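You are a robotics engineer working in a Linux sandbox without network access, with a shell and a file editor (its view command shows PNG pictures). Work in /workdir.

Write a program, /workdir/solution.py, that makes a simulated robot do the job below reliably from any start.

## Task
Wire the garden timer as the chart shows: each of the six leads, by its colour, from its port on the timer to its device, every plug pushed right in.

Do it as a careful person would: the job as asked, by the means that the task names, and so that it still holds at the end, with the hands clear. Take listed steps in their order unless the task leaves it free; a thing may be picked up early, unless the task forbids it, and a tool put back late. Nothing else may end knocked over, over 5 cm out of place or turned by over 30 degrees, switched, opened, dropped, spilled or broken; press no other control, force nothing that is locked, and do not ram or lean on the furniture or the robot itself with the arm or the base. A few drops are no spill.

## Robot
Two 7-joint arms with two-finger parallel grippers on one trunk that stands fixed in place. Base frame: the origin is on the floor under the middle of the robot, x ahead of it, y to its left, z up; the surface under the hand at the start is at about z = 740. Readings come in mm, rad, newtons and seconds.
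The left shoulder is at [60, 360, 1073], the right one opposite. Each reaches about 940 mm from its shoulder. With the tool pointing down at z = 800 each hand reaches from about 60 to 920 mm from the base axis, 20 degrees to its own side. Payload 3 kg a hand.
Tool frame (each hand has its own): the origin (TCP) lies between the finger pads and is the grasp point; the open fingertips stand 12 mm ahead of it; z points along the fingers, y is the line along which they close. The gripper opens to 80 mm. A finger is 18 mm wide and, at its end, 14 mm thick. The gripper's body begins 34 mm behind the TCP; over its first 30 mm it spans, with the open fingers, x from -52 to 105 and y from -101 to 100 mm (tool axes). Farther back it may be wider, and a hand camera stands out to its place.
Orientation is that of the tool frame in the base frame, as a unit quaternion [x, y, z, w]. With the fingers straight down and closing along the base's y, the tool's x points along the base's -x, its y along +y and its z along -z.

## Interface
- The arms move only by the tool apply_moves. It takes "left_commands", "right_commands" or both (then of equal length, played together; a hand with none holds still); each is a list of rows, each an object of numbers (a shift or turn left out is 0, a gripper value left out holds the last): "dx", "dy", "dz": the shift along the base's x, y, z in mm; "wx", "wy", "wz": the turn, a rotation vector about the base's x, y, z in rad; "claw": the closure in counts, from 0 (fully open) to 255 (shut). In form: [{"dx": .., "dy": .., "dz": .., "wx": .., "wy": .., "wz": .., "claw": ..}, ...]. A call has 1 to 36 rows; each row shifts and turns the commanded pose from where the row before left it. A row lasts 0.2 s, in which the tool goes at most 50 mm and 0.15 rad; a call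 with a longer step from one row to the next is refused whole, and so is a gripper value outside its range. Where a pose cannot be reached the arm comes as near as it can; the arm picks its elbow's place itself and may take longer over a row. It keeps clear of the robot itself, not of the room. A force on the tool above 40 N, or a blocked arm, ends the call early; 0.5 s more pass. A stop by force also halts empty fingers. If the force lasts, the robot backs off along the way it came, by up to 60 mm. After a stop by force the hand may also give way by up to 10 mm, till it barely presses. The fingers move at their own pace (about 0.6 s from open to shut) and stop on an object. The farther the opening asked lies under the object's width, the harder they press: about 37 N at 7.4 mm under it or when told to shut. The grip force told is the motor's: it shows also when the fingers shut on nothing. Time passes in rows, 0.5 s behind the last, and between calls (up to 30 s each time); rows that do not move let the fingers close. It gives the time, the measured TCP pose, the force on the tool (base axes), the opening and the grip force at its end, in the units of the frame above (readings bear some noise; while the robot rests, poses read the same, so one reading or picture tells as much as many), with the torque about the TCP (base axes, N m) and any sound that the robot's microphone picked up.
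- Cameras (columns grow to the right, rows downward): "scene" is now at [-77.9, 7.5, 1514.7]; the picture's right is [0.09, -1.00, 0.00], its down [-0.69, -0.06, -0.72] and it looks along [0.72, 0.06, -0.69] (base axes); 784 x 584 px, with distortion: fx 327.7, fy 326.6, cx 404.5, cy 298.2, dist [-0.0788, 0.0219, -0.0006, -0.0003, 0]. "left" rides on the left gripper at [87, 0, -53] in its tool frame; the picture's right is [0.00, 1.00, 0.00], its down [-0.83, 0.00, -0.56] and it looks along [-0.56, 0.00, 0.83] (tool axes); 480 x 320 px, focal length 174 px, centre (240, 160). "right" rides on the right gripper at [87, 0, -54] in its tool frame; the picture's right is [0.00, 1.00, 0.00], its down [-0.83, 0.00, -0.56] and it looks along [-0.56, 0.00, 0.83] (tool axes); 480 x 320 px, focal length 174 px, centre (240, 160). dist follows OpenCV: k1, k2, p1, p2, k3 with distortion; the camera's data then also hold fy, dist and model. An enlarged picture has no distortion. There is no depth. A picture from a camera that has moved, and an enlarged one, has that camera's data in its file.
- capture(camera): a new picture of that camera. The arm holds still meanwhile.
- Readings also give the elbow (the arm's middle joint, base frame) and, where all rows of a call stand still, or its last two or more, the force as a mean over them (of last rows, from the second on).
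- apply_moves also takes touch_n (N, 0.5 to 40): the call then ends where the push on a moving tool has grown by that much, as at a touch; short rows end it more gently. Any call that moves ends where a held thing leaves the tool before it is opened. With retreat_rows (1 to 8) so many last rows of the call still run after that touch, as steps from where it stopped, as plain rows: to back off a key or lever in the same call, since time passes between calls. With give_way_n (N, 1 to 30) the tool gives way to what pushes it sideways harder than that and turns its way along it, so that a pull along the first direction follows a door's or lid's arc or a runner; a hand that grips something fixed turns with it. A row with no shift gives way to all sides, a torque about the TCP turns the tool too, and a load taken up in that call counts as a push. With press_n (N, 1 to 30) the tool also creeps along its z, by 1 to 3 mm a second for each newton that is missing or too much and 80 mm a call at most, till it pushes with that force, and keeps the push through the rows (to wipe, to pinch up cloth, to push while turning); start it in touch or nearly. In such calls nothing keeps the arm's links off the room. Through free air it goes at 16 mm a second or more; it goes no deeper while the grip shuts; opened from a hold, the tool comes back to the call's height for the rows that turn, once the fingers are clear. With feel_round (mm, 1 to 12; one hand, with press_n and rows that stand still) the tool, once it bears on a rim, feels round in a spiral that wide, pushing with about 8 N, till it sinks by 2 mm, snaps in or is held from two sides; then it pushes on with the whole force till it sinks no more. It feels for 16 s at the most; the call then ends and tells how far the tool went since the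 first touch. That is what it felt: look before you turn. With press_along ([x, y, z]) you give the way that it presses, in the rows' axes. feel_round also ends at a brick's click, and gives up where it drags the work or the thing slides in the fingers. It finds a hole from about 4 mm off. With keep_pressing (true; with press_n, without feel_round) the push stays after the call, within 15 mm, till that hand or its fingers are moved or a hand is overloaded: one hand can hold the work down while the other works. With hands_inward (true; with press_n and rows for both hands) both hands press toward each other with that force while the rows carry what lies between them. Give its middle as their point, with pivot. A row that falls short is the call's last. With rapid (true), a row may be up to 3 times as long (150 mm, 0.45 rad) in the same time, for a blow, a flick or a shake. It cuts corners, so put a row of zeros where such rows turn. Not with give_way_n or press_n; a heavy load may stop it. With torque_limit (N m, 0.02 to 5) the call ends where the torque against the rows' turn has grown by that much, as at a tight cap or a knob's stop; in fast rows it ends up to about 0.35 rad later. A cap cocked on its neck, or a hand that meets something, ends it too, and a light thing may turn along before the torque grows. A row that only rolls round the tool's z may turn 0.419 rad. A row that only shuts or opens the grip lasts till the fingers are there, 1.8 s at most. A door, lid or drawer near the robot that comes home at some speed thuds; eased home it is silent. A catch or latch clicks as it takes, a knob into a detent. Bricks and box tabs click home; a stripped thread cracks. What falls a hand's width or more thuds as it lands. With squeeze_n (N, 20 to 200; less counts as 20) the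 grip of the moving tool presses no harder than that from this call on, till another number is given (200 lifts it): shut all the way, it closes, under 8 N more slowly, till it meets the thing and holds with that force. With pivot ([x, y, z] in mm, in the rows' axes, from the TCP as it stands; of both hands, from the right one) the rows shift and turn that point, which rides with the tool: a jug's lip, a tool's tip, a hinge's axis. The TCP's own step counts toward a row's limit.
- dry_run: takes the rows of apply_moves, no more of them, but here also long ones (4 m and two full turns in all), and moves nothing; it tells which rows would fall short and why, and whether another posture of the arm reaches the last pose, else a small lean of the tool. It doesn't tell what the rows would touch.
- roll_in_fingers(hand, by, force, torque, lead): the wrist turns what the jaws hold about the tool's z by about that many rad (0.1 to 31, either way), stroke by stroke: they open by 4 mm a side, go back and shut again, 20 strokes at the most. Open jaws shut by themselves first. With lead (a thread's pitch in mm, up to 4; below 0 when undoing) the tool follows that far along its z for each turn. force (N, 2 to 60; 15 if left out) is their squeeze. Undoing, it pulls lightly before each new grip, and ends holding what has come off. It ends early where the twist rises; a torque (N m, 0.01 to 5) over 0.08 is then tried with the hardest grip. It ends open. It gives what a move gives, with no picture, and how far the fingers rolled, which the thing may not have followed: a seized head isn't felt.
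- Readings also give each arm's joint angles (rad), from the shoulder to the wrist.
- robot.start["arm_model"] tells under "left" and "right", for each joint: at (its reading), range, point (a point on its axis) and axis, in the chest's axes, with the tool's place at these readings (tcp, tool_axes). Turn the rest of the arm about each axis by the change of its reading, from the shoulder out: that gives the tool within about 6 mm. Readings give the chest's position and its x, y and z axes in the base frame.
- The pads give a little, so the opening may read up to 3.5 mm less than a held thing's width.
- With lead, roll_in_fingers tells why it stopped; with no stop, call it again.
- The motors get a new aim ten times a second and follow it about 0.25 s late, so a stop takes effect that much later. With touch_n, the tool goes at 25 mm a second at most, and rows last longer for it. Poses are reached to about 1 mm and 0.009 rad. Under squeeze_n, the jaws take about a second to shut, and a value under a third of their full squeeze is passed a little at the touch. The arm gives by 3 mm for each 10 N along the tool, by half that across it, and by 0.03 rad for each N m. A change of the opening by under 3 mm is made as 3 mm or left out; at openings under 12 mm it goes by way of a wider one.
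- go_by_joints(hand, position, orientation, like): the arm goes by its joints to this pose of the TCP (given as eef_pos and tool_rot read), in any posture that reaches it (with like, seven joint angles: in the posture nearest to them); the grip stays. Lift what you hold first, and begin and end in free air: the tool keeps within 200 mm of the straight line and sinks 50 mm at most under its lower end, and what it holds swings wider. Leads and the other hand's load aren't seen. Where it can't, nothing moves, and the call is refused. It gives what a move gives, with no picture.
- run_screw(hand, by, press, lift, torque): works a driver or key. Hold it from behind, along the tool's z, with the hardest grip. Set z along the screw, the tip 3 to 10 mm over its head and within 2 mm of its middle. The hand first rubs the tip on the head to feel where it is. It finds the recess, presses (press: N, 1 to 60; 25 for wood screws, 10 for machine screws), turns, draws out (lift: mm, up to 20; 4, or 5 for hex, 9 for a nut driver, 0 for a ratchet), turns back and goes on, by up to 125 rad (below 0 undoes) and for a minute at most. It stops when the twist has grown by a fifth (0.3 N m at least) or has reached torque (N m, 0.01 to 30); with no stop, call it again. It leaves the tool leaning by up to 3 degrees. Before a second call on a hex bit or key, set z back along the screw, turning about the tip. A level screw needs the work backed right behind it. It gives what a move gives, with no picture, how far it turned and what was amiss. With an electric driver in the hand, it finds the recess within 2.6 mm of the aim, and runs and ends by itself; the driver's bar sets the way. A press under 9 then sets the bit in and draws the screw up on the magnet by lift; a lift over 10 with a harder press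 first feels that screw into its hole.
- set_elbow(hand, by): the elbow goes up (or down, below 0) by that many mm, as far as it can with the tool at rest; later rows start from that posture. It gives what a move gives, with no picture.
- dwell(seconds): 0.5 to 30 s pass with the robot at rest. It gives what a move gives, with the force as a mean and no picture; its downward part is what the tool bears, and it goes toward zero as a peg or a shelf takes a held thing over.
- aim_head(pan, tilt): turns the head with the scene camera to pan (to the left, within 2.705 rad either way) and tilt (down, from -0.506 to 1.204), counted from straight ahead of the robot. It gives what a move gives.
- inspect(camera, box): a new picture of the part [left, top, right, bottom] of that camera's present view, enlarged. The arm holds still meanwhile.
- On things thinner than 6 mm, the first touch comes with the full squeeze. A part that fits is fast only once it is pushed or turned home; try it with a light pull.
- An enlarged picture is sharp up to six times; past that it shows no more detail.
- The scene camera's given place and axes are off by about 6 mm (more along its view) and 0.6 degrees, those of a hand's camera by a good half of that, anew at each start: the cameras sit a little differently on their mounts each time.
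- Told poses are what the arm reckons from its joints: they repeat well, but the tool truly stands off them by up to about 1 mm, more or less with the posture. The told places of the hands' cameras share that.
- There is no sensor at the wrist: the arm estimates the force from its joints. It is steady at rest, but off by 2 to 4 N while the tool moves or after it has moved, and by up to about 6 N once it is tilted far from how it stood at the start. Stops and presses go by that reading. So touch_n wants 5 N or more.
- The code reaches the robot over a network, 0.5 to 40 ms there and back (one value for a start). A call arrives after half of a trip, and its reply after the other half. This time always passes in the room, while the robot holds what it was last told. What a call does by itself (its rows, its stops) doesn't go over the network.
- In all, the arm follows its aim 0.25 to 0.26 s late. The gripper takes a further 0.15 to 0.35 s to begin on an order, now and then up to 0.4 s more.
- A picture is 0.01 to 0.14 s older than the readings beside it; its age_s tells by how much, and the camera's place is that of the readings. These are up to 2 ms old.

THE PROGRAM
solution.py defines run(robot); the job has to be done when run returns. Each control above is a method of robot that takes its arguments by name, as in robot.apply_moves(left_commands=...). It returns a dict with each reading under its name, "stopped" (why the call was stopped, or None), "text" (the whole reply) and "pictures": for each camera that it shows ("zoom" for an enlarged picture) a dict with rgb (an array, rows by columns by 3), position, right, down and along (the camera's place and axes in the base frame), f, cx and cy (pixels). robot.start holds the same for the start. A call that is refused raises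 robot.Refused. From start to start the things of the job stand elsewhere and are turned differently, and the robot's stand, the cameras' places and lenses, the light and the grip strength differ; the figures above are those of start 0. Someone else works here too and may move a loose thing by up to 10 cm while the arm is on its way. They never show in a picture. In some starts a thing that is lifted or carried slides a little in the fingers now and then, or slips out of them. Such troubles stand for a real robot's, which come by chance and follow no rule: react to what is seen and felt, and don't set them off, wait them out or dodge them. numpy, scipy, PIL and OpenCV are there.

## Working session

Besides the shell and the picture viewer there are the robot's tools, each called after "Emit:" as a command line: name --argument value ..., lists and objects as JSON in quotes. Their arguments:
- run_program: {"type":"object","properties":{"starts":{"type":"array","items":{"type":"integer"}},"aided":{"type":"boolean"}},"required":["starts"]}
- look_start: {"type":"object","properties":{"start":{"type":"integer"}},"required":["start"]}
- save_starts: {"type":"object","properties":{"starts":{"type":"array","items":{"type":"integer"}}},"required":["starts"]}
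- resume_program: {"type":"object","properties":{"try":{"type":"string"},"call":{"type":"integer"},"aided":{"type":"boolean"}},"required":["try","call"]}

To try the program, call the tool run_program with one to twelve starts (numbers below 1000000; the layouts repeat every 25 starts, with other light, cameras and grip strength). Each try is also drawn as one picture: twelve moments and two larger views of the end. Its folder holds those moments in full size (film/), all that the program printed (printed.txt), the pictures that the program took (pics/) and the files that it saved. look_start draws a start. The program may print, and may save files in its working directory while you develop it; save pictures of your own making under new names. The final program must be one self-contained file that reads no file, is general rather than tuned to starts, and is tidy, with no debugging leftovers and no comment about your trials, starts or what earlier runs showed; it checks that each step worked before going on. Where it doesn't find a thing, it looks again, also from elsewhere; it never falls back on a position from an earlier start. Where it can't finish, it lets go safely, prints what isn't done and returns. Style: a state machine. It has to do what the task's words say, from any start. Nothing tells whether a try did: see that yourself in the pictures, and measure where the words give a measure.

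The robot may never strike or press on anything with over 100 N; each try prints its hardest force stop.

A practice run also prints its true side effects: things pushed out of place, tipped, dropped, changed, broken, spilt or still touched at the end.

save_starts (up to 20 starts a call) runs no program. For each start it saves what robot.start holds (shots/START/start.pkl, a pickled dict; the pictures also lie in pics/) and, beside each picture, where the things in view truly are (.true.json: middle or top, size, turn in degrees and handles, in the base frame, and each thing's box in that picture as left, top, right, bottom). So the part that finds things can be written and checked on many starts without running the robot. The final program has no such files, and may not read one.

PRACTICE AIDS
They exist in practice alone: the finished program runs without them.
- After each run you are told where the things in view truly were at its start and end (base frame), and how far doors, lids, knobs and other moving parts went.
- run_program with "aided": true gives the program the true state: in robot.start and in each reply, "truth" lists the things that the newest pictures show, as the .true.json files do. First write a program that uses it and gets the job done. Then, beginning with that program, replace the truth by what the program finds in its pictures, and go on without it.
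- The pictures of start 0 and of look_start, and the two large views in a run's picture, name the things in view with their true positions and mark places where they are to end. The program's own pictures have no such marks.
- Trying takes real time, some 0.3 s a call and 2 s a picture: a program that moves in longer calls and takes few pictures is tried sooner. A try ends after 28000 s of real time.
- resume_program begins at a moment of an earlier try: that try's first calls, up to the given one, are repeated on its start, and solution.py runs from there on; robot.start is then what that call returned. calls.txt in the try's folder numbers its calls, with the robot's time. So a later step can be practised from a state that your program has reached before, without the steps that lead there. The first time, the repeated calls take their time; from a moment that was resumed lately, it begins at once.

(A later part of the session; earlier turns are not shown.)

```bash
cd /workdir/dev && cat p3.py
```

```text
# ---------------------------------------------------------------- planning a grip

# A hold: the plug's middle in the tool's frame, and the tool's tilt and yaw when the plug points level along x.
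Hold = namedtuple('Hold', 'offset lean turn')
USUAL_HOLD = Hold(np.array([-3.0, 0.0, 8.0]), 16.0, 0.0)
Grip = namedtuple('Grip', 'cost hand pose opening hold direct bite')
# A spot on a cable: its place and heading, the heading toward the plug, and the length that would hang from there.
Spot = namedtuple('Spot', 'point heading toward length cost')
BLOCKED = 6.0  # a cost from which a grip isn't worth trying
FIRM_BITE = 1.0  # mm by which the fingertips must pass a plug's axis to push it home
RELAY = 2.5  # the cost of laying a plug down to take it anew
UPRIGHT, ROLLED = ((0,), 20), ((-18, -15, -12, -7, 7, 12, 15, 18), 17)  # the hand's rolls over a plug, and its opening


def hand_points():
    """Points on the parts of the hand that can come near the board, in the tool's frame."""
    palm = box_corners((-22, 0, 22), np.linspace(-101, 101, 41), (-34,))
    boxes = [box_corners((-52, -28), (-18, 0, 18), (-46,)), box_corners((93,), (-18, -9, 0, 9, 18), (-48,)),
             box_corners((102,), (-18, 0, 18), (-60,)), box_corners((112,), (-18, 0, 18), (-72,))]
    knuckles = box_corners((-10, 10), (-36, -30, 30, 36), (-18,))
    tips = box_corners((-9, 0, 9), (-23, -16, -9, 9, 16, 23), (12,))
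    return np.vstack([palm, *boxes, knuckles]), tips


UPPER_HAND, FINGERTIPS = hand_points()


def axes_of(poses):
    return tool_axes(*poses[:, 3:].T)


def headroom(poses, plugged):
    """How far each pose keeps the hand above the fixed things, and its upper part above the loose plugs."""
    upper, tips = (poses[:, None, :3] + part @ axes_of(poses).transpose(0, 2, 1) for part in (UPPER_HAND, FINGERTIPS))
    above = (upper[..., 2] - np.maximum(fixed_height(upper, plugged), 11)).min(axis=1)
    floor = fixed_height(tips, plugged)
    return np.minimum(above, np.where(floor > 0, tips[..., 2] - floor, 99).min(axis=1))


def within_reach(rig, hand, poses):
    """The poses with their yaw as the wrist can turn to it, and which of them the arm reaches."""
    along_tool = axes_of(poses)[..., 2]
    arm = poses[:, :3] - 207 * along_tool - rig.shoulder(hand)
    along = (arm * along_tool).sum(axis=1)
    stretch = np.hypot(along, np.sqrt((arm ** 2).sum(axis=1) - along ** 2) - 88)
    easiest = np.degrees(np.arctan2(arm[:, 1], arm[:, 0])) - 45 * SIDE[hand]
    turned = poses.copy()
    turned[:, 3] = easiest + wrap(poses[:, 3] - easiest)
    return turned, (stretch < 700) & (np.abs(turned[:, 3] - easiest) < 146)


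def holding(hold, centre, heading=0.0, roll=0.0):
    """The hand's pose that has the held plug level, with its middle at centre."""
    angles = heading + hold.turn, hold.lean, roll
    return pose(centre - tool_axes(*angles) @ hold.offset, *angles)


def hold_of(plug, hand_pose):
    backward = abs(wrap(hand_pose[3] - plug.heading)) > 90
    return Hold((plug.centre - hand_pose[:3]) @ tool_axes(*hand_pose[3:]),
                hand_pose[4] + (plug.pitch if backward else -plug.pitch), 180.0 * backward)


def at_tail(socket, lean, roll):
    """The hand's pose that has the pads just behind the body of a plug in its socket."""
    return holding(Hold(np.array([0.0, 0.0, 5.0]), lean, 0.0), seat(socket, 4 + HALF_BODY + 10), roll=roll)


def seating_roll(rig, hand, hold, socket, plugged):
    """The least roll with which this hand can push the plug home; None if it can't."""
    if hold.turn:
        return None
    rolls = np.array([0, 5, 9]) * -SIDE[hand]
    poses = np.array([holding(hold, seat(socket), roll=roll) for roll in rolls])
    pushed = poses + [4, 0, 0, 0, 0, 0]
    possible = within_reach(rig, hand, pushed)[1] & (headroom(poses, plugged) > 1.5)
    return rolls[possible][0] if possible.any() else None


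def grip_poses(point, heading, pitch, leans, rolls, opening):
    """Poses that have a point between the pads as deep as the table allows, and how far the tips pass it."""
    poses = np.array([pose(point, heading + turn, lean + sign * pitch, roll)
                      for turn, sign in ((0, 1), (180, -1)) for lean in leans for roll in rolls])
    axes = axes_of(poses)
    tips = box_corners((-9, 9), (-opening / 2 - 14, opening / 2 + 14), (12,))
    lowest = -(axes[:, 2] @ tips.T).min(axis=1)
    depth = np.maximum((lowest - point[2]) / -axes[:, 2, 2], 5.0)
    poses[:, :3] -= depth[:, None] * axes[..., 2]
    return poses, 12 - depth


def clutter(table, colour, point, heading, width):
    """What is in the fingers' way, for each millimetre from 30 behind a point to 30 ahead: beside it and over it."""
    across = np.arange(-26.0, 26.1)
    cells = table.at(table.solid, point + plane(np.arange(-30.0, 30.1), across, 0) @ Frame(yaw=heading).axes.T)
    level = table.LEVELS[:, None, None] - point[2] + width / 2
    middle = np.abs(across) <= width / 2 + 3
    cells = np.where(middle, cells & ~np.uint8(bit(colour)), cells) > 0
    low, high = (cells & (level <= 7)).any(axis=0), (cells & (level > 7)).any(axis=0)
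    over = (cells & (level > width)).any(axis=0)
    beside = np.where(high, 0.05, 0.015 * low) * np.interp(np.abs(across), (0, 16, 26), (1, 1, 0.3))
    return beside[:, ~middle].sum(axis=1), over[:, middle].sum(axis=1)


def plug_grips(rig, table, plug, socket, plugged):
    """The ways to take a plug by its body, the best first."""
    beside, over = clutter(table, plug.colour, plug.centre, plug.heading, 2 * RADIUS)
    along = np.arange(-30, 31)
    axis = direction(plug.heading, plug.pitch)
    grips = []
    for place, (rolls, opening) in itertools.product((-3, -6, -9, 0), (UPRIGHT, ROLLED)):
        pads = np.abs(along - place) <= 11
        burden = np.where(pads, 0.2, np.where(along > place, 0.04 * (along < 22), 0.015))
        covered = (over * burden).sum()
        cost = beside[pads].sum() + min(covered, BLOCKED + covered / 5) + 0.12 * abs(place + 3)
        poses, bites = grip_poses(plug.centre + place * axis, plug.heading, plug.pitch, (16, 8, 22, 0), rolls, opening)
        room = headroom(poses, plugged)
        for hand in SIDE:
            turned, reached = within_reach(rig, hand, poses)
            for target, bite, clear in zip(*(values[reached & (room > 1)] for values in (turned, bites, room))):
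                hold = hold_of(plug, target)
                direct = (bite > FIRM_BITE and covered < BLOCKED
                          and seating_roll(rig, hand, hold, socket, plugged) is not None)
                effort = np.linalg.norm(rig.shoulder(hand) - plug.centre) / 1000 + (0 if direct else RELAY)
                effort += 0.07 * abs(target[5]) + 0.02 * abs(hold.lean - 14) + hold.turn / 180
                risk = 0.2 * max(0, 4 - clear) + 1.2 * max(0, FIRM_BITE + 0.5 - bite)
                grips.append(Grip(cost + effort + risk, hand, target, opening, hold, direct, bite))
    return sorted(grips, key=lambda grip: grip.cost)


def cable_grips(rig, table, colour, spots, plugged):
    """The ways to pinch a cable, the best first; their holds count the cable as straight up to the plug."""
    grips = []
    for spot in spots:
        height = table.height(colour, spot.point)
        if height is None:
            continue
        point = np.append(spot.point, max(2.0, height - 2))
        beside, over = clutter(table, colour, point, spot.heading, 4.0)
        cost = spot.cost + beside[19:42].sum() + 0.2 * over[19:42].sum() + point[2] / 20
        poses = grip_poses(point, spot.heading, 0, (0, 8, 16), (0,), 14)[0]
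        room = headroom(poses, plugged)
        for hand in SIDE:
            turned, reached = within_reach(rig, hand, poses)
            for target, clear in zip(turned[reached & (room > 2)], room[reached & (room > 2)]):
                offset = (point + spot.length * direction(spot.toward) - target[:3]) @ tool_axes(*target[3:])
                hold = Hold(offset, target[4], wrap(target[3] - spot.toward))
                effort = np.linalg.norm(rig.shoulder(hand) - point) / 1000 + abs(hold.turn) / 360 + 0.04 * hold.lean
                grips.append(Grip(cost + effort + 0.15 * max(0, 6 - clear), hand, target, 14, hold, False, 0.0))
    return sorted(grips, key=lambda grip: grip.cost)


def bend_spots(path):
    """Spots about the middle of a lead that is traced from one of its plugs; its bend is the best."""
    spots = []
    for index, (x, y, heading) in list(enumerate(path))[20:70]:
        toward, aside = bearing(path[0, :2] - (x, y)), abs(5 * index - CABLE_LENGTH / 2)
        cost = aside / 50 + 1.5 * abs(np.cos(np.radians(heading - toward)))
        spots.append(Spot(np.array([x, y]), heading, toward, CABLE_LENGTH / 2 + aside - TAIL_END, cost))
    return spots


def end_spots(path, from_loose_end):
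    """Spots toward the loose end of a lead that is traced from that plug or from the one in its socket."""
    spots = []
    for index, (x, y, heading) in list(enumerate(path))[3:28] if from_loose_end else list(enumerate(path))[16:]:
        length = (5 * index if from_loose_end else CABLE_LENGTH - 5 * index) - TAIL_END
        spots.append(Spot(np.array([x, y]), heading, heading + 180 * from_loose_end, length, max(length, 60) / 50))
    return spots


def clearance(table, bits):
    return cv2.distanceTransform((~np.any(table.solid & np.uint8(bits), axis=0)).astype(np.uint8), cv2.DIST_L2, 3)


def side_spot(rig, top, hand, hold):
    """The hand's last pose when it lays a whole lead at the table's end, the plugs toward the board; or None."""
    y = np.clip(top.half_width - 95, 420, 505) * SIDE[hand]
    x = top.front - 35 + 0.4 * (np.linalg.norm(hold.offset) + TAIL_END - CABLE_LENGTH / 2)
    poses, reached = within_reach(rig, hand, np.array([pose((x, y, 20), hold.turn, hold.lean)]))
    return poses[0] if reached[0] else None


def free_spot(rig, table, top, colour, hand, hold, socket, plugged, avoid):
    """A pose that lays the held plug on a clear part of the table, in reach of a hand that can seat it."""
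    clear, own = clearance(table, ~np.uint8(bit(colour))), clearance(table, bit(colour))
    spots = plane(np.arange(top.front + 35, -55, 8), np.arange(-440, 441, 10), RADIUS).reshape(-1, 3)
    here, length = rig.pose(hand), np.linalg.norm(hold.offset)
    takers = [taker for taker in SIDE if seating_roll(rig, taker, USUAL_HOLD, socket, plugged) is not None]
    anchors = [seat(other) for other in CHART[colour] if other in plugged]
    footprint = np.array([[-3, -14, 0], [-3, 14, 0], [14, 0, 0], [-20, 0, 0]])
    shifts = np.hstack([spots, np.zeros_like(spots)])
    best, best_cost = None, np.inf
    for heading in range(-90, 91, 15):
        poses, reached = within_reach(rig, hand, holding(hold, np.zeros(3), heading) + shifts)
        around = spots[:, None] + footprint @ Frame(yaw=heading).axes.T
        cost = 0.35 * np.maximum(0, 24 - table.at(clear, around).min(axis=1))
        cost += 0.1 * np.maximum(0, 20 - table.at(own, around).min(axis=1))
        cost += np.linalg.norm(spots[:, :2] - here[:2], axis=1) / 150 + np.abs(poses[:, 3] - here[3]) / 120
        cost += np.abs(spots[:, 1] - SOCKETS[socket]) / 400 + abs(heading) / 90
        cost += np.maximum(0, top.front + 70 - spots[:, 0] + 30 * np.cos(np.radians(heading))) / 25
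        for anchor in anchors:
            cost += np.maximum(0, np.linalg.norm(poses[:, :3] - anchor, axis=1) + length + 90 - CABLE_LENGTH) / 10
        for place in avoid:
            cost += 3 * (np.linalg.norm(spots[:, :2] - place[:2], axis=1) < 35)
        again = holding(USUAL_HOLD, np.zeros(3), heading) + shifts
        margins = [again + [*offset, 0, turn, 0, 0] for *offset, turn in ((20, 20, 15), (20, -20, -15))]
        retaken = np.any([np.all([within_reach(rig, taker, tried)[1] for tried in margins], axis=0)
                          for taker in takers], axis=0)
        order = np.flatnonzero(reached & retaken & (cost < best_cost))
        order = order[np.argsort(cost[order])][:300]
        if len(order):
            fits = np.min([headroom(tried[order], plugged) for tried in (poses, *margins)], axis=0) > 3
            if fits.any():
                best, best_cost = poses[order[fits][0]], cost[order[fits][0]]
    return best
```

```bash
cd /workdir/dev && sed -n 1,420p p4.py
```

```text
# ---------------------------------------------------------------- the job

# A step: the plug to move, if it is seen; its socket, or None to lay out the whole lead; and the cable's spots
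# if that is to be pinched instead of the plug.
Step = namedtuple('Step', 'cost colour plug socket grip spots')
Failure = namedtuple('Failure', 'place by_cable')
# A lead that was just let go, the hand's way down to that place, and how often the hand has gone back there.
Release = namedtuple('Release', 'colour way tries', defaults=(0,))
# How the hands look at the sockets: yaw, tilt, distance and height.
SOCKET_VIEWS = ((0, 15, 170, 200), (30, 20, 110, 110), (0, 35, 130, 120), (-30, 20, 110, 110), (0, 0, 75, 130))
# Where the hands look at the table from, the usual place first: x in the board's frame, y from the robot's middle.
LOOKOUTS = ((-75.0, 310.0), (-140.0, 190.0), (-140.0, 430.0), (-30.0, 240.0))
LOOKOUT_Z, CLEAR_Z = 280.0, 130.0
CARRY_X, CARRY_Z = -100.0, 72.0
CLEARED_X = -150.0  # leads that lie nearer to the board than this are laid aside early
ENTER_N, HOME_N, SNAG_N = 21.0, 30.0, 11.0
# The steps, sideways and up, of a hand that rocks a plug; a pushing hand sinks, so they go mostly up.
ROCKING = np.repeat([(0, 0, 1.5), (0, 0, -1.5), (0, 1.5, 0), (0, -1.5, 0), (0, 1.5, 0), (0, 0, -1.5), (0, 0, 1.5)],
                    (4, 3, 2, 4, 2, 2, 2), axis=0)
# The way of a hand that lays a hanging cable down: toward the plugs' place and up, as shares of the whole.
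LAYING = ((1, 1), (0.9, 0.75), (0.45, 0.46), (0, 0.02))
MAX_ROUNDS, MAX_PUSHES = 120, 6


class Wiring:
    """The job as a state machine: each state is a method that returns the next one."""

    def __init__(self, robot):
        self.rig = Rig(robot)
        self.head_aims = [(0.0, 0.75), (0.3, 0.65), (-0.3, 0.65), (0.0, 0.55)]
        self.sightings, self.top, self.table = [], None, None
        self.plugged = {}  # socket: how far its plug is seen to stand out; infinite if that isn't seen
        self.pressed = {}  # socket: these readings since its plug was last pressed home
        self.waiting = {}  # hand: the lead that it laid at its side of the table last
        self.loose, self.covers, self.failures = {}, {}, {colour: [] for colour in COLOURS}
        self.laid_out, self.tries = Counter(), Counter()
        self.step = self.hand = self.hold = self.released = self.last_colour = None
        self.wary, self.face = False, 0.0
        self.rounds = self.pushes = self.setbacks = self.blind_rounds = 0

    def run(self):
        state = self.find_board
        while state:
            try:
                state = state()
            except (Setback, self.rig.robot.Refused) as why:
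                print(f'{state.__name__}: {why}')
                self.setbacks += 1
                state = self.slip_free if isinstance(why, Stuck) and self.released else self.recover
                if self.setbacks > MAX_ROUNDS:
                    state = self.give_up if self.setbacks == MAX_ROUNDS + 1 else None
        undone = [f'{COLOUR_OF[socket]} to {socket}' for socket in SOCKETS if not self.is_home(socket)]
        print('Not done: ' + ', '.join(undone) if undone else 'All twelve plugs are right in.')

    def is_home(self, socket):
        """A plug is to be seen in, and no farther out than at first; a hidden one is to be felt in a second time."""
        if socket not in self.pressed:
            return False
        out, again = self.plugged[socket], self.tries[socket]
        if out == np.inf:
            return again > 0
        return out < min(np.median(self.pressed[socket][:3]) + 1.0 + 0.6 * again, 0.5)

    def sight(self, camera, points):
        view = self.rig.look(camera, points)
        return Sight(view, self.top, (*self.rig.tool(camera), self.rig.gap(camera)) if camera in SIDE else None)

    # ------------------------------------------------------------ looking

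    def sighting(self, camera, picture, doubt):
        return camera, picture, find_holes(self.rig.view(camera, picture), doubt)

    def find_board(self):
        """Finds the row of sockets with the head's camera."""
        rig = self.rig
        rig.frame, rig.fix = Frame(), {camera: np.zeros(7) for camera in rig.fix}
        rig.move_both({hand: [rig.parked(hand)] for hand in SIDE})
        views = {y: rig.look('scene', box_corners((650, 950), (y - 230, y + 230), (SOCKET_Z,))) for y in (-330, 0, 330)}
        rig.frame = match_board(np.vstack([dark_dots(view, np.arange(620.0, 980.0), np.arange(y - 200.0, y + 200.0))
                                           for y, view in views.items()]))
        self.sightings = [self.sighting('scene', view.picture, (10, 10)) for view in views.values()]
        return self.calibrate

    def calibrate(self):
        """Looks at the sockets with both hands, to place the board and to correct all three cameras."""
        rig, sightings = self.rig, self.sightings
        for number, (yaw, tilt, distance, z) in enumerate(SOCKET_VIEWS):
            rig.move_both({hand: [pose([0, 200 * side, z] - distance * direction(yaw), yaw, tilt)]
                           for hand, side in SIDE.items()})
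            shots = [(hand, rig.look(hand, box_corners((0,), np.multiply(span, side), (25, 70))).picture)
                     for hand, side in SIDE.items() for span in ((0, 190), (150, 345))]
            if number == 0:
                rig.frame = recentred(rig.frame, [rig.view(*shot) for shot in shots])
            sightings += [self.sighting(*shot, (12, 14)) for shot in shots]
        for doubt in (None, (8, 8), (4, 4)):
            if doubt:
                sightings = [self.sighting(camera, picture, doubt) for camera, picture, _ in sightings]
            seen = Counter(camera for camera, _, found in sightings for _ in found)
            if seen['scene'] < 8 or min(seen[hand] for hand in SIDE) < 16:
                raise Setback('a camera sees too few sockets')
            sound = adjust(rig, sightings)
        if not sound:
            raise Setback('the cameras disagree about the sockets')
        self.go_to_lookouts()
        parts = [('scene', -510), ('scene', 0), ('scene', 510), ('left', 510), ('right', -510)]
        self.top = table_top([rig.look(camera, box_corners((-350, -20), (y - 260, y + 260), (0,)))
                              for camera, y in parts])
        return self.survey

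    def clear_above(self, hand):
        here = self.rig.pose(hand)
        return raised(here, max(0, CLEAR_Z - here[2]))

    def go_to_lookouts(self, number=0):
        rig, ways = self.rig, {}
        x, y = LOOKOUTS[number % len(LOOKOUTS)]
        for hand, side in SIDE.items():
            ways[hand] = [self.clear_above(hand), pose((x, side * y - rig.frame.origin[1], LOOKOUT_Z), 0, -8)]
        rig.move_both(ways, gap=80, **({'touch_n': SNAG_N} if self.wary else {}))
        self.wary = False
        for hand in SIDE:
            rig.spread_elbow(hand)

    def survey(self):
        """Maps the table with all three cameras: which plugs are in, and where the others lie."""
        self.rounds += 1
        self.go_to_lookouts()
        self.check_sockets()
        if self.blind_rounds:
            self.go_to_lookouts(self.blind_rounds)
        depth, width = (self.top.front - 10, 30), min(self.top.half_width, 590)
        sights = [self.sight('scene', box_corners(depth, (y - 200, y + 200), (0,))) for y in (-385, 0, 385)]
        for hand, side in SIDE.items():
            for span in ((-250, 60), (-10, 300), (250, 590)):
                sights.append(self.sight(hand, box_corners(depth, np.multiply(span, side), (0,))))
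        self.table = TableMap(sights, (self.top.front, -width), (30, width))
        self.loose = {colour: self.table.plugs(colour, self.plugged) for colour in filter(self.empty_sockets, COLOURS)}
        if self.released and self.released.colour in self.loose and self.table.cells(self.released.colour).sum() < 1000:
            raise Stuck(f"the {self.released.colour} lead isn't seen where it was let go")
        self.released = None
        return self.choose

    def empty_sockets(self, colour):
        return [socket for socket in CHART[colour] if socket not in self.plugged]

    def check_sockets(self):
        """Notes for each socket with a plug in it how far that still stands out."""
        rig, names = self.rig, list(SOCKETS)
        for group in (names[:2], names[2:4], names[4:8], names[8:10], names[10:]):
            group = [socket for socket in group if socket in self.plugged]
            if not group:
                continue
            hand = min(SIDE, key=lambda own: abs(rig.pose(own)[1] - SOCKETS[group[0]]))
            span = SOCKETS[group[0]] + 25, SOCKETS[group[-1]] - 25
            sight = self.sight(hand, box_corners((-80, 10), span, (SOCKET_Z,)))
            empty = [names[index] for index, _ in find_holes(sight.view, (2, 2))]
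            for socket in group:
                score, out = seen_in_socket([sight], COLOUR_OF[socket], SOCKETS[socket])
                if socket in empty or (score < 0.3 and socket not in self.pressed):
                    print(f'No plug is seen in {socket}.')
                    del self.plugged[socket]
                    self.pressed.pop(socket, None)
                elif score < 0.3:
                    self.plugged[socket] = np.inf
                elif score > 0.6:
                    self.plugged[socket] = out
                    self.pressed.get(socket, []).append(out)

    # ------------------------------------------------------------ deciding

    def choose(self):
        """Picks the plug to move next, and how."""
        doubtful = [socket for socket in self.plugged if not self.is_home(socket) and self.tries[socket] < MAX_PUSHES]
        if not (doubtful or self.loose) or self.rounds > MAX_ROUNDS:
            return self.finish
        self.pushes = 0
        for socket in sorted(doubtful, key=lambda name: self.tries[name]):
            if not self.loose or 1.0 < self.plugged[socket] < np.inf and self.tries[socket] < 2:
                return self.plan_second_push(socket)
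        self.covers = {colour: self.table.lying_on(colour) for colour in self.loose}
        offers = itertools.chain([self.clearing_steps()], map(self.steps_for, sorted(self.loose, key=self.turn_of)))
        steps = next(filter(None, offers), None)
        if steps is None:
            self.blind_rounds += 1
            raise Setback('no plug or cable can be gripped')
        self.step = min(steps, key=lambda step: step.cost)
        self.hand, self.blind_rounds = self.step.grip.hand, 0
        self.tries[self.step.colour] += 1
        if self.step.socket:
            self.last_colour = self.step.colour
        return self.approach

    def begun(self, colour):
        return self.laid_out[colour] > 0 or len(self.empty_sockets(colour)) == 1

    def loose_leads_on(self, colour):
        return sum(votes // 2 for other, votes in self.covers[colour].items() if other in self.loose)

    def turn_of(self, colour):
        """A lead that is begun is finished, unless it keeps failing, and first on the side where another lies
        nearest to the board. Else the topmost goes first, and of equals the one nearest to the board or to the
        table's edge, where it would be hard to get at later."""
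        begun, (x, y) = self.begun(colour), self.table.middle_of(colour)
        others = [self.table.middle_of(other) for other in self.loose if begun and not self.begun(other)]
        need = max((other_x for other_x, other_y in others if other_y * y > 0), default=self.top.front)
        return (self.tries[colour] // 8, not begun, not (begun and colour == self.last_colour), -need,
                self.loose_leads_on(colour), -abs(x - (self.top.front - 30) / 2))

    def side_is_taken(self, hand, colour):
        return self.waiting.get(hand) in set(self.loose) - {colour}

    def clearing_steps(self):
        """Between two leads, one that lies near the board is laid at a free side, before wired ones cover it."""
        if self.last_colour in self.loose and self.begun(self.last_colour):
            return []
        places = {colour: self.table.middle_of(colour) for colour in self.loose
                  if self.tries[colour] < 3 and not (self.begun(colour) or self.loose_leads_on(colour))}
        for colour, (x, y) in sorted(places.items(), key=lambda item: -item[1][0]):
            if x > CLEARED_X and not self.side_is_taken('left' if y > 0 else 'right', colour):
                return [step for step in self.bend_steps(colour, 0.0) if step.cost < 4.5] or self.first_steps(colour)
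        return []

    def steps_for(self, colour):
        empty = self.empty_sockets(colour)
        return self.first_steps(colour) if len(empty) == 2 else self.last_steps(colour, empty[0])

    def path_from(self, colour, centre, heading):
        return self.table.trace(colour, centre + TAIL_END * direction(heading), heading + 180)

    def bend_steps(self, colour, cost):
        """A whole lead is pinched about its middle."""
        paths = [self.path_from(colour, plug.centre, plug.heading) for plug in self.loose[colour]]
        spots = [spot for path in paths for spot in bend_spots(path)] or bend_spots(self.table.longest_stretch(colour))
        return self.with_best_grip(Step(cost, colour, None, None, None, spots))

    def first_steps(self, colour):
        """A lead that lies free is taken by a plug; any other is drawn out by its bend and laid at the side."""
        plugs, fetched = self.loose[colour], self.laid_out[colour]
        ways = [[found for socket in CHART[colour] for found in
                 self.with_best_grip(Step(self.detour(plug, socket), colour, plug, socket, None, None))]
                for plug in plugs]
        hardest = max(min((step.grip.cost for step in own), default=9) for own in ways) if len(plugs) == 2 else 9
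        covered = max(self.covers[colour].values(), default=0) > min(fetched, 1)
        hindrance = 10 if covered else 0 if fetched else 3 * np.clip(hardest - 4, 0, 3)
        steps = [step._replace(cost=step.cost + hindrance) for own in ways for step in own]
        for plug in plugs if fetched else ():
            socket = min(CHART[colour], key=lambda name: self.detour(plug, name))
            spots = end_spots(self.path_from(colour, plug.centre, plug.heading), True)
            steps += self.with_best_grip(Step(BLOCKED + hindrance, colour, plug, socket, None, spots))
        return steps + self.bend_steps(colour, 5 + 5 * fetched)

    def last_steps(self, colour, socket):
        """The second plug is taken by its body, or else fetched by its cable."""
        steps = []
        for plug in self.loose[colour]:
            step = Step(0.0, colour, plug, socket, None, None)
            spots = end_spots(self.path_from(colour, plug.centre, plug.heading), True)
            steps += self.with_best_grip(step)
            steps += self.with_best_grip(step._replace(cost=BLOCKED, spots=spots))
        spots = end_spots(self.path_from(colour, seat(partner(socket)), 0.0), False)
        return steps + self.with_best_grip(Step(BLOCKED + RELAY, colour, None, socket, None, spots))

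    def detour(self, plug, socket):
        """The cost of the way to a socket. Seen from the lead's bend, neither plug is to cross the other's cable;
        and the other plug is to be dragged little."""
        y, other_y = SOCKETS[socket], SOCKETS[partner(socket)]
        cost = abs(y - plug.centre[1]) / 600
        for twin in self.loose[plug.colour]:
            if twin is not plug:
                bend = (plug.centre + twin.centre) / 2 - 115 * (direction(plug.heading) + direction(twin.heading))
                bend[0] = min(bend[0], CARRY_X)
                own, other, own_seat, other_seat = (bearing(place - bend) for place in (
                    plug.centre, twin.centre, seat(socket), seat(partner(socket))))
                cost += (wrap(own - other) > 0) != (own_seat > other)
                cost += (own_seat > other) != (own_seat > other_seat)
                cost += 4 * (abs(y - twin.centre[1]) > max(abs(other_y - twin.centre[1]), 420))
        return cost

    def with_best_grip(self, step, near=None):
        """The step with its best grip, in a list that is empty if there is none.
        A step that is planned anew on a nearer map keeps its hand and the side that it comes from."""
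        table = near or self.table
        by_cable = step.spots is not None
        if by_cable:
            grips = cable_grips(self.rig, table, step.colour, step.spots, self.plugged)
        else:
            grips = plug_grips(self.rig, table, step.plug, step.socket, self.plugged)
        if near:
            grips = [grip for grip in grips if grip.hand == self.hand and abs(grip.pose[3] - step.grip.pose[3]) < 100]
        failed = [failure.place for failure in self.failures[step.colour] if failure.by_cable == by_cable]
        steps = []
        for grip in grips:
            setbacks = sum(5.5 if np.linalg.norm(grip.pose[:2] - place[:2]) < 18 else 1.5 for place in failed)
            crowding = 5 * (step.socket is None and self.side_is_taken(grip.hand, step.colour))
            steps.append(step._replace(grip=grip, cost=step.cost + grip.cost + setbacks + crowding))
        for found in sorted(steps, key=lambda step: step.cost):
            if step.socket or side_spot(self.rig, self.top, found.grip.hand, found.grip.hold) is not None:
                return [found]
        return []

    def plan_second_push(self, socket):
        self.tries[socket] += 1
        others = set(self.plugged) - {socket}
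        for hand in sorted(SIDE, key=lambda own: np.linalg.norm(self.rig.shoulder(own) - seat(socket))):
            roll = seating_roll(self.rig, hand, USUAL_HOLD, socket, others)
            if roll is not None:
                back = np.clip(np.nan_to_num(self.plugged[socket], posinf=0) - 1, 0, 4)
                target = shifted(at_tail(socket, USUAL_HOLD.lean, roll), (-back, 0, 0))
                grip = Grip(0.0, hand, target, 18, USUAL_HOLD, True, 0.0)
                self.hand, self.step = hand, Step(0.0, COLOUR_OF[socket], None, socket, grip, None)
                return self.reach_tail
        raise Setback(f'no hand reaches {socket}')

    # ------------------------------------------------------------ taking a plug

    def approach(self):
        """Looks at the place from three sides on the way down, and plans the grip anew on what that shows."""
        rig, hand, step = self.rig, self.hand, self.step
        target = step.grip.pose
        place = (target[:3] if step.spots else step.plug.centre) * [1, 1, 0]
        aside = 55 * SIDE[hand] * direction(target[3] + 90)
        stops = [pose(place + aside + [0, 0, 160], target[3], 6), pose(place - aside + [0, 0, 150], target[3], 6),
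                 pose(backed_off(target, 85)[:3], *target[3:5])]
        sights = []
        for stop in stops:
            rig.move_both({hand: [stop], OTHER[hand]: [rig.parked(OTHER[hand])]}, gap=step.grip.opening)
            sights.append(self.sight(hand, place + box_corners((-55, 55), (-55, 55), (0, 15))))
        near = TableMap(sights, place[:2] - 65, place[:2] + 65)
        near.confirm_with(self.table)
        if step.spots:
            step = step._replace(spots=self.spots_again(near, place))
        else:
            plug = near.plug_near(step.colour, step.plug.centre)
            if plug.score < 0.55 or np.linalg.norm(plug.centre - step.plug.centre) > 12:
                raise Setback(f"the {step.colour} plug isn't seen where it was")
            step = step._replace(plug=plug)
        again = self.with_best_grip(step, near)
        patience = max(BLOCKED + RELAY, step.grip.cost + 2) + 3 * len(self.failures[step.colour])
        if not again or again[0].grip.cost > patience:
            raise Setback(f'the fingers have no room at the {step.colour} lead')
        self.step = again[0]
        return self.take

    def spots_again(self, near, place):
        """The cable's spots around a place, as the nearer map shows them."""
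        spots, cells = [], near.cells(self.step.colour)
        for spot in self.step.spots:
            line = spot.point + np.arange(-7.0, 7.1)[:, None] * direction(spot.heading + 90)[:2]
            hits = near.at(cells, line) > 0
            if hits.any() and np.linalg.norm(spot.point - place[:2]) < 35:
                spots.append(spot._replace(point=line[hits].mean(axis=0)))
        if not spots:
            raise Setback(f"the {self.step.colour} cable isn't seen where it was")
        return spots

    def take(self):
        """Lowers the open fingers till they touch, and shuts them."""
        rig, hand, step = self.rig, self.hand, self.step
        target = step.grip.pose
        rig.move(hand, backed_off(target, 70), gap=step.grip.opening)
        rig.move(hand, backed_off(target, 45), step=12)
        if rig.miss(hand, backed_off(target, 45)) > 4:
            raise Setback(f"the {hand} hand doesn't reach the {step.colour} lead")
        rig.move(hand, backed_off(target, 12), backed_off(target, -2.5), step=(2.5, 1.3), touch_n=6)
        short = (rig.pose(hand) - target) @ (backed_off(target, 1) - target)
        if short > (7 if step.spots else 6):
            raise Setback(f'the fingers met something beside the {step.colour} lead')
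        if step.grip.bite - short < FIRM_BITE - 0.5:
            self.step = step._replace(grip=step.grip._replace(direct=False))
        self.hold = step.grip.hold if step.spots else hold_of(step.plug, rig.pose(hand))
        rig.set_gap(hand, 0)
        self.check_grip()
        if not step.spots:
            return self.lift
        self.wary = step.socket is not None
        return self.haul_in if step.socket and np.linalg.norm(self.hold.offset) > 170 else self.draw_out

    def check_grip(self):
        gap = self.rig.gap(self.hand)
        least, most = (7.5, 11.6) if not self.step.spots else (0.5, 6.5) if self.step.socket else (0.5, 4.2)
        if not least < gap < most:
            self.hold = None
            raise Setback(f'the fingers stand {gap:.1f} mm apart on the {self.step.colour} lead')

    def carry(self, *targets, limit=SNAG_N):
        stopped = self.rig.move(self.hand, *targets, step=5, touch_n=limit)
        self.check_grip()
        if stopped:
            raise Setback(f'the {self.step.colour} lead was held up')

    def arc_to(self, target):
        """A long way with a lead's first plug goes high, so that its cable isn't dragged over the table."""
        here = self.rig.pose(self.hand)
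        first = partner(self.step.socket) not in self.plugged
        rise = np.clip(np.linalg.norm(target[:2] - here[:2]) / 2 - 100, 0, 120) if first else 0
        return raised(0.6 * here + 0.4 * target, rise), target

    def lift(self):
        """Draws the plug up and back, away from the board."""
        plug, here = self.step.plug, self.rig.pose(self.hand)
        back = -8 * direction(plug.heading) * (abs(plug.heading) < 100)
        above = [min(plug.centre[0] + back[0], CARRY_X), plug.centre[1] + back[1], CARRY_Z]
        self.carry(shifted(backed_off(here, 22), back), holding(self.hold, above, here[3] - self.hold.turn))
        return self.bring if self.step.grip.direct else self.lay_down

    def draw_out(self):
        """Pulls the pinched cable away from its plugs: out from under what lies on it, and over what is in its way."""
        here, whole, top = self.rig.pose(self.hand), self.step.socket is None, self.top
        end = shifted(here, -direction(here[3] - self.hold.turn) * (130 if whole else 50))
        end[:2] = np.clip(end[:2], (top.front + 50, 45 - top.half_width), (CARRY_X - 20, top.half_width - 45))
        fingers = plane(range(-24, 25, 2), range(-24, 25, 2), 0).reshape(-1, 1, 3)
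        rise = max(10, self.table.highest(np.linspace(here[:3], end[:3], 30) + fingers, self.step.colour) + 6)
        self.carry(raised(here, rise), raised(end, max(rise, 90 if whole else 45)))
        return self.lay_out

    def haul_in(self):
        """Lifts the cable over the socket that holds it, which draws a far or hanging plug in before the board."""
        here, length, y = self.rig.pose(self.hand), np.linalg.norm(self.hold.offset), SOCKETS[partner(self.step.socket)]
```

```bash
cd /workdir/dev && sed -n '421,$p' p4.py; cat hook.py
```

```text
        height = min(length, SOCKET_Z + CABLE_LENGTH - length)
        aside = y + 110 * np.sign(SOCKETS[self.step.socket] - y)
        self.carry(raised(here, 10), pose((-50, y, height), *here[3:]), pose((-125, aside, 100), *here[3:]))
        return self.let_go

    def lay_out(self):
        """Lifts the cable till its plugs hang free, and lays it down straight, the plugs first."""
        hand, step, hold = self.hand, self.step, self.hold
        target = self.clear_spot() if step.socket else side_spot(self.rig, self.top, hand, hold)
        length, here = np.linalg.norm(hold.offset), self.rig.pose(hand)
        reach, hang = (length if step.socket else -50 - target[0]) * direction(target[3] - hold.turn), 1.1 * length + 25
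        way = [raised(shifted(target, ahead * reach), up * hang) for ahead, up in LAYING]
        self.carry(raised((3 * here + way[0]) / 4, 0.6 * (way[0][2] - here[2])), *way)
        self.released = Release(step.colour, way)
        if step.socket is None:
            self.waiting[hand] = step.colour
            self.laid_out[step.colour] += 1
            self.failures[step.colour].clear()
        return self.let_go

    def clear_spot(self):
        colour, socket = self.step.colour, self.step.socket
        avoid = [failure.place for failure in self.failures[colour]]
        avoid += [plug.centre for plug in self.loose.get(colour, ())]
        target = free_spot(self.rig, self.table, self.top, colour, self.hand, self.hold, socket, self.plugged, avoid)
        if target is None:
            raise Setback(f'there is no clear spot for the {colour} plug')
        return target

    def lay_down(self):
        """Lays the plug on a clear spot, to take it anew from there."""
        target = self.clear_spot()
        self.carry(*self.arc_to(raised(target, 60)))
        self.rig.move(self.hand, raised(target, 14), raised(target, 2), step=(5, 1.5), touch_n=7)
        return self.let_go

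    def let_go(self):
        """Opens the fingers and lifts them; from a cable they open wide, for it springs up onto their ledges."""
        rig, hand, here = self.rig, self.hand, self.rig.pose(self.hand)
        pinching = self.step.spots and rig.gap(hand) < 7
        rig.set_gap(hand, np.clip(2 * (-here[0] - 34), 20, 80) if pinching else 20)
        if not self.released:
            self.released = Release(self.step.colour, [pose((min(here[0], CARRY_X), here[1], 45), *here[3:5])])
        self.step = self.hold = None
        rig.move(hand, backed_off(here, 45), step=10)
        return self.survey

    # ------------------------------------------------------------ plugging in

    def bring(self):
        """Carries the plug to before its socket."""
        self.carry(*self.arc_to(holding(self.hold, [CARRY_X, SOCKETS[self.step.socket], CARRY_Z - 6])))
        self.face = PIN_END - HALF_BODY
        return self.aim

    def aim(self):
        """Sets the pin before the hole; after a miss it feels for the hole."""
        rig, hand, socket = self.rig, self.hand, self.step.socket
        roll = seating_roll(rig, hand, self.hold, socket, self.plugged)
        if roll is None:
            return self.lay_down
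        before = holding(self.hold, seat(socket, self.face + 4), roll=roll)
        if not self.pushes:
            self.carry(shifted(before, (-14, 0, 18)), shifted(before, (-6, 0, 0)))
        rig.move(hand, before, step=3)
        if self.pushes:
            along = [float(part) for part in rig.frame.axes[:, 0]]
            rig.play({hand: [rig.row()] * 10}, press_n=20, press_along=along, feel_round=4 if self.pushes == 1 else 7)
        return self.insert

    def press(self, force, last_x, sure_x):
        """Pushes toward the board up to this force, and eases off; gives how far the hand got, and its push.
        Short of sure_x the hand also rocks under the load, which frees a pin that is canted in its hole."""
        rig, hand, rocked = self.rig, self.hand, False
        for _ in range(10):
            x, push = rig.pose(hand)[0], -rig.force(hand)[0]
            if x > last_x or push > force and (rocked or x > sure_x):
                break
            if push > force:
                rocked = True
                rig.play({hand: [rig.row(step) for step in ROCKING] + [rig.row()]})
            else:
                rig.shift(hand, [np.clip((force + 3 - push) / STIFFNESS, 1, 7), 0, 0], step=2, rest=2)
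        rig.shift(hand, rig.force(hand) * [0.85, 0.4, 0.4] / STIFFNESS, step=3, rest=1)
        return x, push

    def insert(self):
        """Pushes the pin into the hole, and feels and sees whether it went in."""
        rig, hand, socket = self.rig, self.hand, self.step.socket
        self.pushes += 1
        home_x = holding(self.hold, seat(socket))[0]
        x, push = self.press(ENTER_N, home_x + 5, home_x)
        self.check_grip()
        out = home_x - x
        sight = self.sight(hand, seat(socket) + box_corners((-45, 25), (-25, 25), (0,)))
        score, seen_out = seen_in_socket([sight], self.step.colour, SOCKETS[socket])
        felt_in = push > 12 and out < self.face - 3.5
        if seen_out < (7 if felt_in else 2.5) if score > 0.7 else felt_in:
            rig.set_gap(hand, 18)
            self.hold = None
            rig.move(hand, at_tail(socket, *rig.pose(hand)[4:]), step=8)
            return self.press_home
        self.face = out
        self.carry(shifted(rig.pose(hand), (-12 if out > 0 else out - 22, 0, 0)), limit=HOME_N + 5)
        if out > 0 and self.pushes < 3:
            return self.aim
        print(f"The {self.step.colour} plug doesn't go into {socket}; it is taken anew.")
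        self.note_failure()
        self.carry(holding(self.hold, [CARRY_X, SOCKETS[socket], CARRY_Z - 6]))
        return self.lay_down

    def reach_tail(self):
        """Lowers the fingers behind a plug that stands out of its socket."""
        rig, hand, grip = self.rig, self.hand, self.step.grip
        rig.move_both({hand: [backed_off(grip.pose, 70)], OTHER[hand]: [rig.parked(OTHER[hand])]}, gap=grip.opening)
        if rig.move(hand, grip.pose, step=4, touch_n=8):
            raise Setback(f'the fingers met something beside {self.step.socket}')
        return self.press_home

    def press_home(self):
        """Shuts the fingers behind the plug's body, where they can't slip, and pushes it right in."""
        rig, hand, socket = self.rig, self.hand, self.step.socket
        self.plugged[socket] = np.inf
        self.pressed.pop(socket, None)
        rig.set_gap(hand, 0)
        if rig.gap(hand) < 0.5:
            del self.plugged[socket]
        if not 3.5 < rig.gap(hand) < 11.6:
            raise Setback(f'the fingers stand {rig.gap(hand):.1f} mm apart behind {socket}')
        if self.press(HOME_N, at_tail(socket, *rig.pose(hand)[4:])[0] + 16, np.inf)[1] < HOME_N - 6:
            raise Setback(f'the fingers slip on the plug in {socket}')
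        self.pressed[socket] = []
        if self.pushes:
            self.tries[self.step.colour] = 0
            self.failures[self.step.colour].clear()
        return self.let_go

    # ------------------------------------------------------------ setbacks and the end

    def note_failure(self):
        self.failures[self.step.colour].append(Failure(self.step.grip.pose[:3], self.step.spots is not None))

    def recover(self):
        """Sets down what the hand holds, and goes back to looking."""
        if self.top is None:
            if not self.head_aims:
                return self.finish
            self.rig.aim_head(*self.head_aims.pop(0))
            return self.find_board
        if self.step is None:
            return self.survey
        self.note_failure()
        self.wary = True
        self.set_down()
        if self.pushes:
            self.plugged[self.step.socket] = np.inf
        return self.let_go

    def set_down(self):
        if self.hold is not None:
            rig, hand, self.hold = self.rig, self.hand, None
            rig.move(hand, shifted(rig.pose(hand), (min(0, CARRY_X - rig.pose(hand)[0]), 0, 0)), step=4, touch_n=7)
            self.sink()

    def sink(self):
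        """Lowers the hand till it is just over the table, or touches something."""
        here = self.rig.pose(self.hand)
        way = [raised(here, -drop) for drop in np.arange(0, max(1, here[2] - 16), 4)]
        clear = np.cumprod(headroom(np.array(way), self.plugged) > 2).sum()
        self.rig.move(self.hand, way[max(0, clear - 1)], step=4, touch_n=7)

    def slip_free(self):
        """A cable may have caught on a finger: lays it down once more, and draws the fingers away from it."""
        rig, hand, way = self.rig, self.hand, self.released.way
        self.wary = True
        self.released = self.released._replace(tries=self.released.tries + 1) if self.released.tries < 2 else None
        if not rig.move(hand, *way, gap=14, step=5, touch_n=SNAG_N):
            self.sink()
        rig.set_gap(hand, 80)
        rig.move(hand, raised(rig.pose(hand), 60), step=5, touch_n=SNAG_N)
        return self.survey

    def give_up(self):
        """Lets go safely when the setbacks don't end."""
        if self.step is not None:
            self.set_down()
            self.let_go()
        return self.finish

    def finish(self):
        """Takes both hands clear."""
        self.rig.move_both({hand: [self.clear_above(hand), self.rig.parked(hand)] for hand in SIDE})


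def run(robot):
    Wiring(robot).run()


# ======== DEV HOOK
import time, pickle, sys
_PAL=np.array([[0,200,0],[255,230,0],[255,0,0],[0,80,255],[255,255,255],[0,0,0]])
def _paint(T):
    im=np.full(T.shape+(3,),120,np.uint8)
    for lv,layer in zip(T.LEVELS,T.solid):
        for i in range(6): im[(layer>>i)&1>0]=_PAL[i] if lv<12 else (_PAL[i]*0.55+np.array([110,50,110])).astype(np.uint8)
    return im
def _f(x): return np.round(np.array(x,float),1).tolist()
_LOG=open('log.txt','w')
def _log(*a):
    print(*a,file=_LOG); _LOG.flush()
def _spy(name,fmt):
    f=globals()[name]
    def g(*a,**k):
        r=f(*a,**k); _log('     ',name,fmt(r,*a)); return r
    globals()[name]=g
_seen=seen_in_socket
_SEEN=[]
def seen_in_socket(s,c,y):
    r=_seen(s,c,y); _SEEN.append(f'{c[:3]}{y}:{r[0]:.2f}/{r[1]:.1f}'); return r
_TM=TableMap.__init__
_MAPS=[]
def _tm(self,*a):
    _TM(self,*a); _MAPS[:]=[self]
TableMap.__init__=_tm
_NCALL=[0]
class _Count:
    def __init__(s,r): s.r=r; s.start=r.start; s.Refused=r.Refused; s.truth=None
    def __getattr__(s,n):
        f=getattr(s.r,n)
        def g(**k):
            _NCALL[0]+=1
            r=f(**k)
            if r.get('truth'): s.truth=r['truth']
            if r.get('stopped') and n=='apply_moves': _log('      stopped:',r['stopped'][:90]) if 'as much as' not in r['stopped'] else None
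            if 'feel_round' in k: _log('      feel:',[l for l in r['text'].split('\n') if l.split(':')[0] not in r])
            return r
        return g
_DEV={}
_play=Rig.play
def _pl(self,rows,**k):
    r=_play(self,rows,**k)
    if len(rows)==1 and len(list(rows.values())[0])==len(ROCKING)+1 and not k and abs(list(rows.values())[0][0]['dz']-1.5)<1e-6: _SEEN.append('W')
    return r
Rig.play=_pl
_shift=Rig.shift
def _sh(self,hand,by,*a,**k):
    w=_DEV['w']
    if w.hold is None: _SEEN.append(f"({at_tail(w.step.socket,*self.pose(hand)[4:])[0]+5-self.pose(hand)[0]:.1f},{-self.force(hand)[0]:.0f})")
    else: _SEEN.append(f"({seat(w.step.socket)[0]-(self.tool(hand)[0]+self.tool(hand)[1]@w.hold.offset)[0]:.1f},{-self.force(hand)[0]:.0f})")
    return _shift(self,hand,by,*a,**k)
Rig.shift=_sh
def _wrap(name):
    f=getattr(Wiring,name)
    def g(self):
        t0=time.time(); c0=_NCALL[0]; err=None; nxt=None; _SEEN.clear(); rig=self.rig
        if name=='survey':
            pickle.dump(dict(call=c0,frame=(rig.frame.origin,rig.frame.yaw),fix=rig.fix,mount=rig.mount,top=tuple(self.top),more=dict(laid_out=Counter(self.laid_out),tries=Counter(self.tries),pressed={k:list(v) for k,v in self.pressed.items()},last_colour=self.last_colour,waiting=dict(self.waiting)),plugged=dict(self.plugged),failures={c:[tuple(x) for x in v] for c,v in self.failures.items()},rounds=self.rounds,yaw=dict(rig.yaw),lens=rig.lens if self.rounds==0 else None),open(f'state{self.rounds+1:02d}.pkl','wb'))
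        prior=self.hold
        try: nxt=f(self)
        except Exception as e: err=e
        h=self.hand; x=''
        st=self.step
        if name=='calibrate': x=f'{_f(rig.frame.origin)} {rig.frame.yaw:.2f} top {self.top}'
        if name=='survey' and not err:
            x=f'R{self.rounds} in {len(self.plugged)} '+' '.join(_SEEN)+' | '+' '.join(f'{c[:3]}({p.centre[0]:.0f},{p.centre[1]:.0f},{p.centre[2]:.0f} h{p.heading:.0f} {p.score:.2f})' for c in self.loose for p in self.loose[c])
            im=_paint(self.table)
            for c in self.loose:
                for p in self.loose[c]:
                    a=(p.centre[:2]-self.table.low)[::-1]; b=a+direction(p.heading)[1::-1]*35
                    cv2.line(im,tuple(a.astype(int)),tuple(b.astype(int)),(0,255,255),1)
            cv2.imwrite(f'map{self.rounds:02d}.png',im[::-1,::-1,::-1])
            S=self.table.sights
            cv2.imwrite(f'top{self.rounds:02d}.jpg',_mosaic(S[:3])[...,::-1])
            if _DEV.get('keep',1): pickle.dump([(s.view.picture,'scene' if i<3 else 'left' if i<6 else 'right',None if i<3 else (*rig.tool('left' if i<6 else 'right'),80)) for i,s in enumerate(S)],open(f'survey{self.rounds:02d}.pkl','wb'))
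        if name in('choose','approach') and st and st.grip:
            x=f'{st.colour}->{st.socket} {h} cost {st.cost:.1f}/{st.grip.cost:.1f} {"BEND" if st.socket is None else "CABLE" if st.spots else "direct" if st.grip.direct else "RELAY"} {_f(st.grip.pose)}'+(f' plug {_f(st.plug.centre)} h{st.plug.heading:.0f} p{st.plug.pitch:.0f} s{st.plug.score:.2f}' if st.plug else '')
        if name=='choose': x+=' cover '+' '.join(f'{c[:3]}<'+','.join(f'{o[:3]}{n}' for o,n in v.items()) for c in self.loose for v in [self.table.lying_on(c)] if v)
        if name=='approach' and _MAPS and _MAPS[0] is not self.table:
            m=_MAPS[0]
            cv2.imwrite(f'near{self.rounds:02d}.jpg',np.hstack([s.view.rgb for s in m.sights]+[cv2.resize(_paint(m)[::-1,::-1],(320,320),interpolation=cv2.INTER_NEAREST)])[...,::-1])
        if name in('take','lift','bring','insert','aim','press_home','lay_down','lay_out','draw_out','reach_tail','haul_in','slip_free'):
            x=f'{_f(rig.pose(h))} gap {rig.gap(h)} F {_f(rig.force(h))} '+' '.join(_SEEN)
        if name=='measure': x=f'prior {_f(prior.offset)} {prior.lean:.0f} now {_f(self.hold.offset)} {self.hold.lean:.0f} s{_DEV.get("score",0):.2f}'
        if name in('insert',) and rig.robot.truth and st:
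            tr=rig.robot.truth; tr=tr['things'] if isinstance(tr,dict) else tr
            tcp,ax=rig.tool(h)
            c=[rig.frame.from_base(np.array(t['centre'])) for t in tr if t['name']==st.colour+' plug']
            if c:
                c=min(c,key=lambda p:np.linalg.norm(p-tcp)); x+=f' TRUE {_f((c-tcp)@ax)} at {_f(c-seat(st.socket))}'
        if name in('insert',): cv2.imwrite(f'{name}{self.rounds:02d}_{self.pushes}.jpg',_DEV['last'].view.rgb[...,::-1])
        _log(f'#{c0} t{rig.reading["t"]:.0f} {time.time()-t0:.0f}s {name}',x,f'!!! {err}' if err else '')
        if err: raise err
        if name=='survey' and self.rounds>=_DEV.get('stop',99): return None
        return nxt
    g.__name__=name
    setattr(Wiring,name,g)
def _mosaic(S):
    g=plane(np.arange(40.,-290,-1)*1,np.arange(560.,-560,-1),10); out=np.zeros(g.shape,np.uint8)
    for s in S:
        im,sh=s.view.sample(g); out[sh]=im[sh]
    return out
_sight=Wiring.sight
def _s(self,*a):
    _DEV['last']=_sight(self,*a); return _DEV['last']
Wiring.sight=_s
_fit=fit_plug
def fit_plug(*a,**k):
    r=_fit(*a,**k); _DEV['score']=r.score; return r
for _n in 'find_board calibrate survey choose approach take lift draw_out haul_in lay_out lay_down let_go bring aim insert reach_tail press_home slip_free recover finish'.split():
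    if hasattr(Wiring,_n): _wrap(_n)
def run(robot):
    rb=_Count(robot)
    if _DEV.get('resume'): rb.start=dict(robot.start,pictures=pickle.load(open(f'/workdir/runs/{_DEV.get("first",_DEV["resume"][0])}/state01.pkl','rb'))['lens'])
    w=_DEV['w']=Wiring(rb)
    if _DEV.get('resume'):
        d,n=_DEV['resume']; s=pickle.load(open(f'/workdir/runs/{d}/state{n:02d}.pkl','rb')); rig=w.rig
        rig.frame=Frame(*s['frame']); rig.fix=s['fix']; rig.mount=s['mount']; rig.yaw=s['yaw']
        rig.lens=pickle.load(open(f'/workdir/runs/{_DEV.get("first",d)}/state01.pkl','rb'))['lens']
        w.top=TableTop(*s['top']); w.__dict__.update(s['more']); w.pressed={k:v if isinstance(v,list) else [v] if np.isfinite(v) else [] for k,v in w.pressed.items()}; w.plugged=s['plugged']; w.failures={c:[Failure(*x) for x in v] for c,v in s['failures'].items()}; w.rounds=s['rounds']
        _NCALL[0]=s['call']; w.find_board=w.survey
    w.run()
    print('rounds',w.rounds,'troubles',w.setbacks,'t',w.rig.reading['t'])
```

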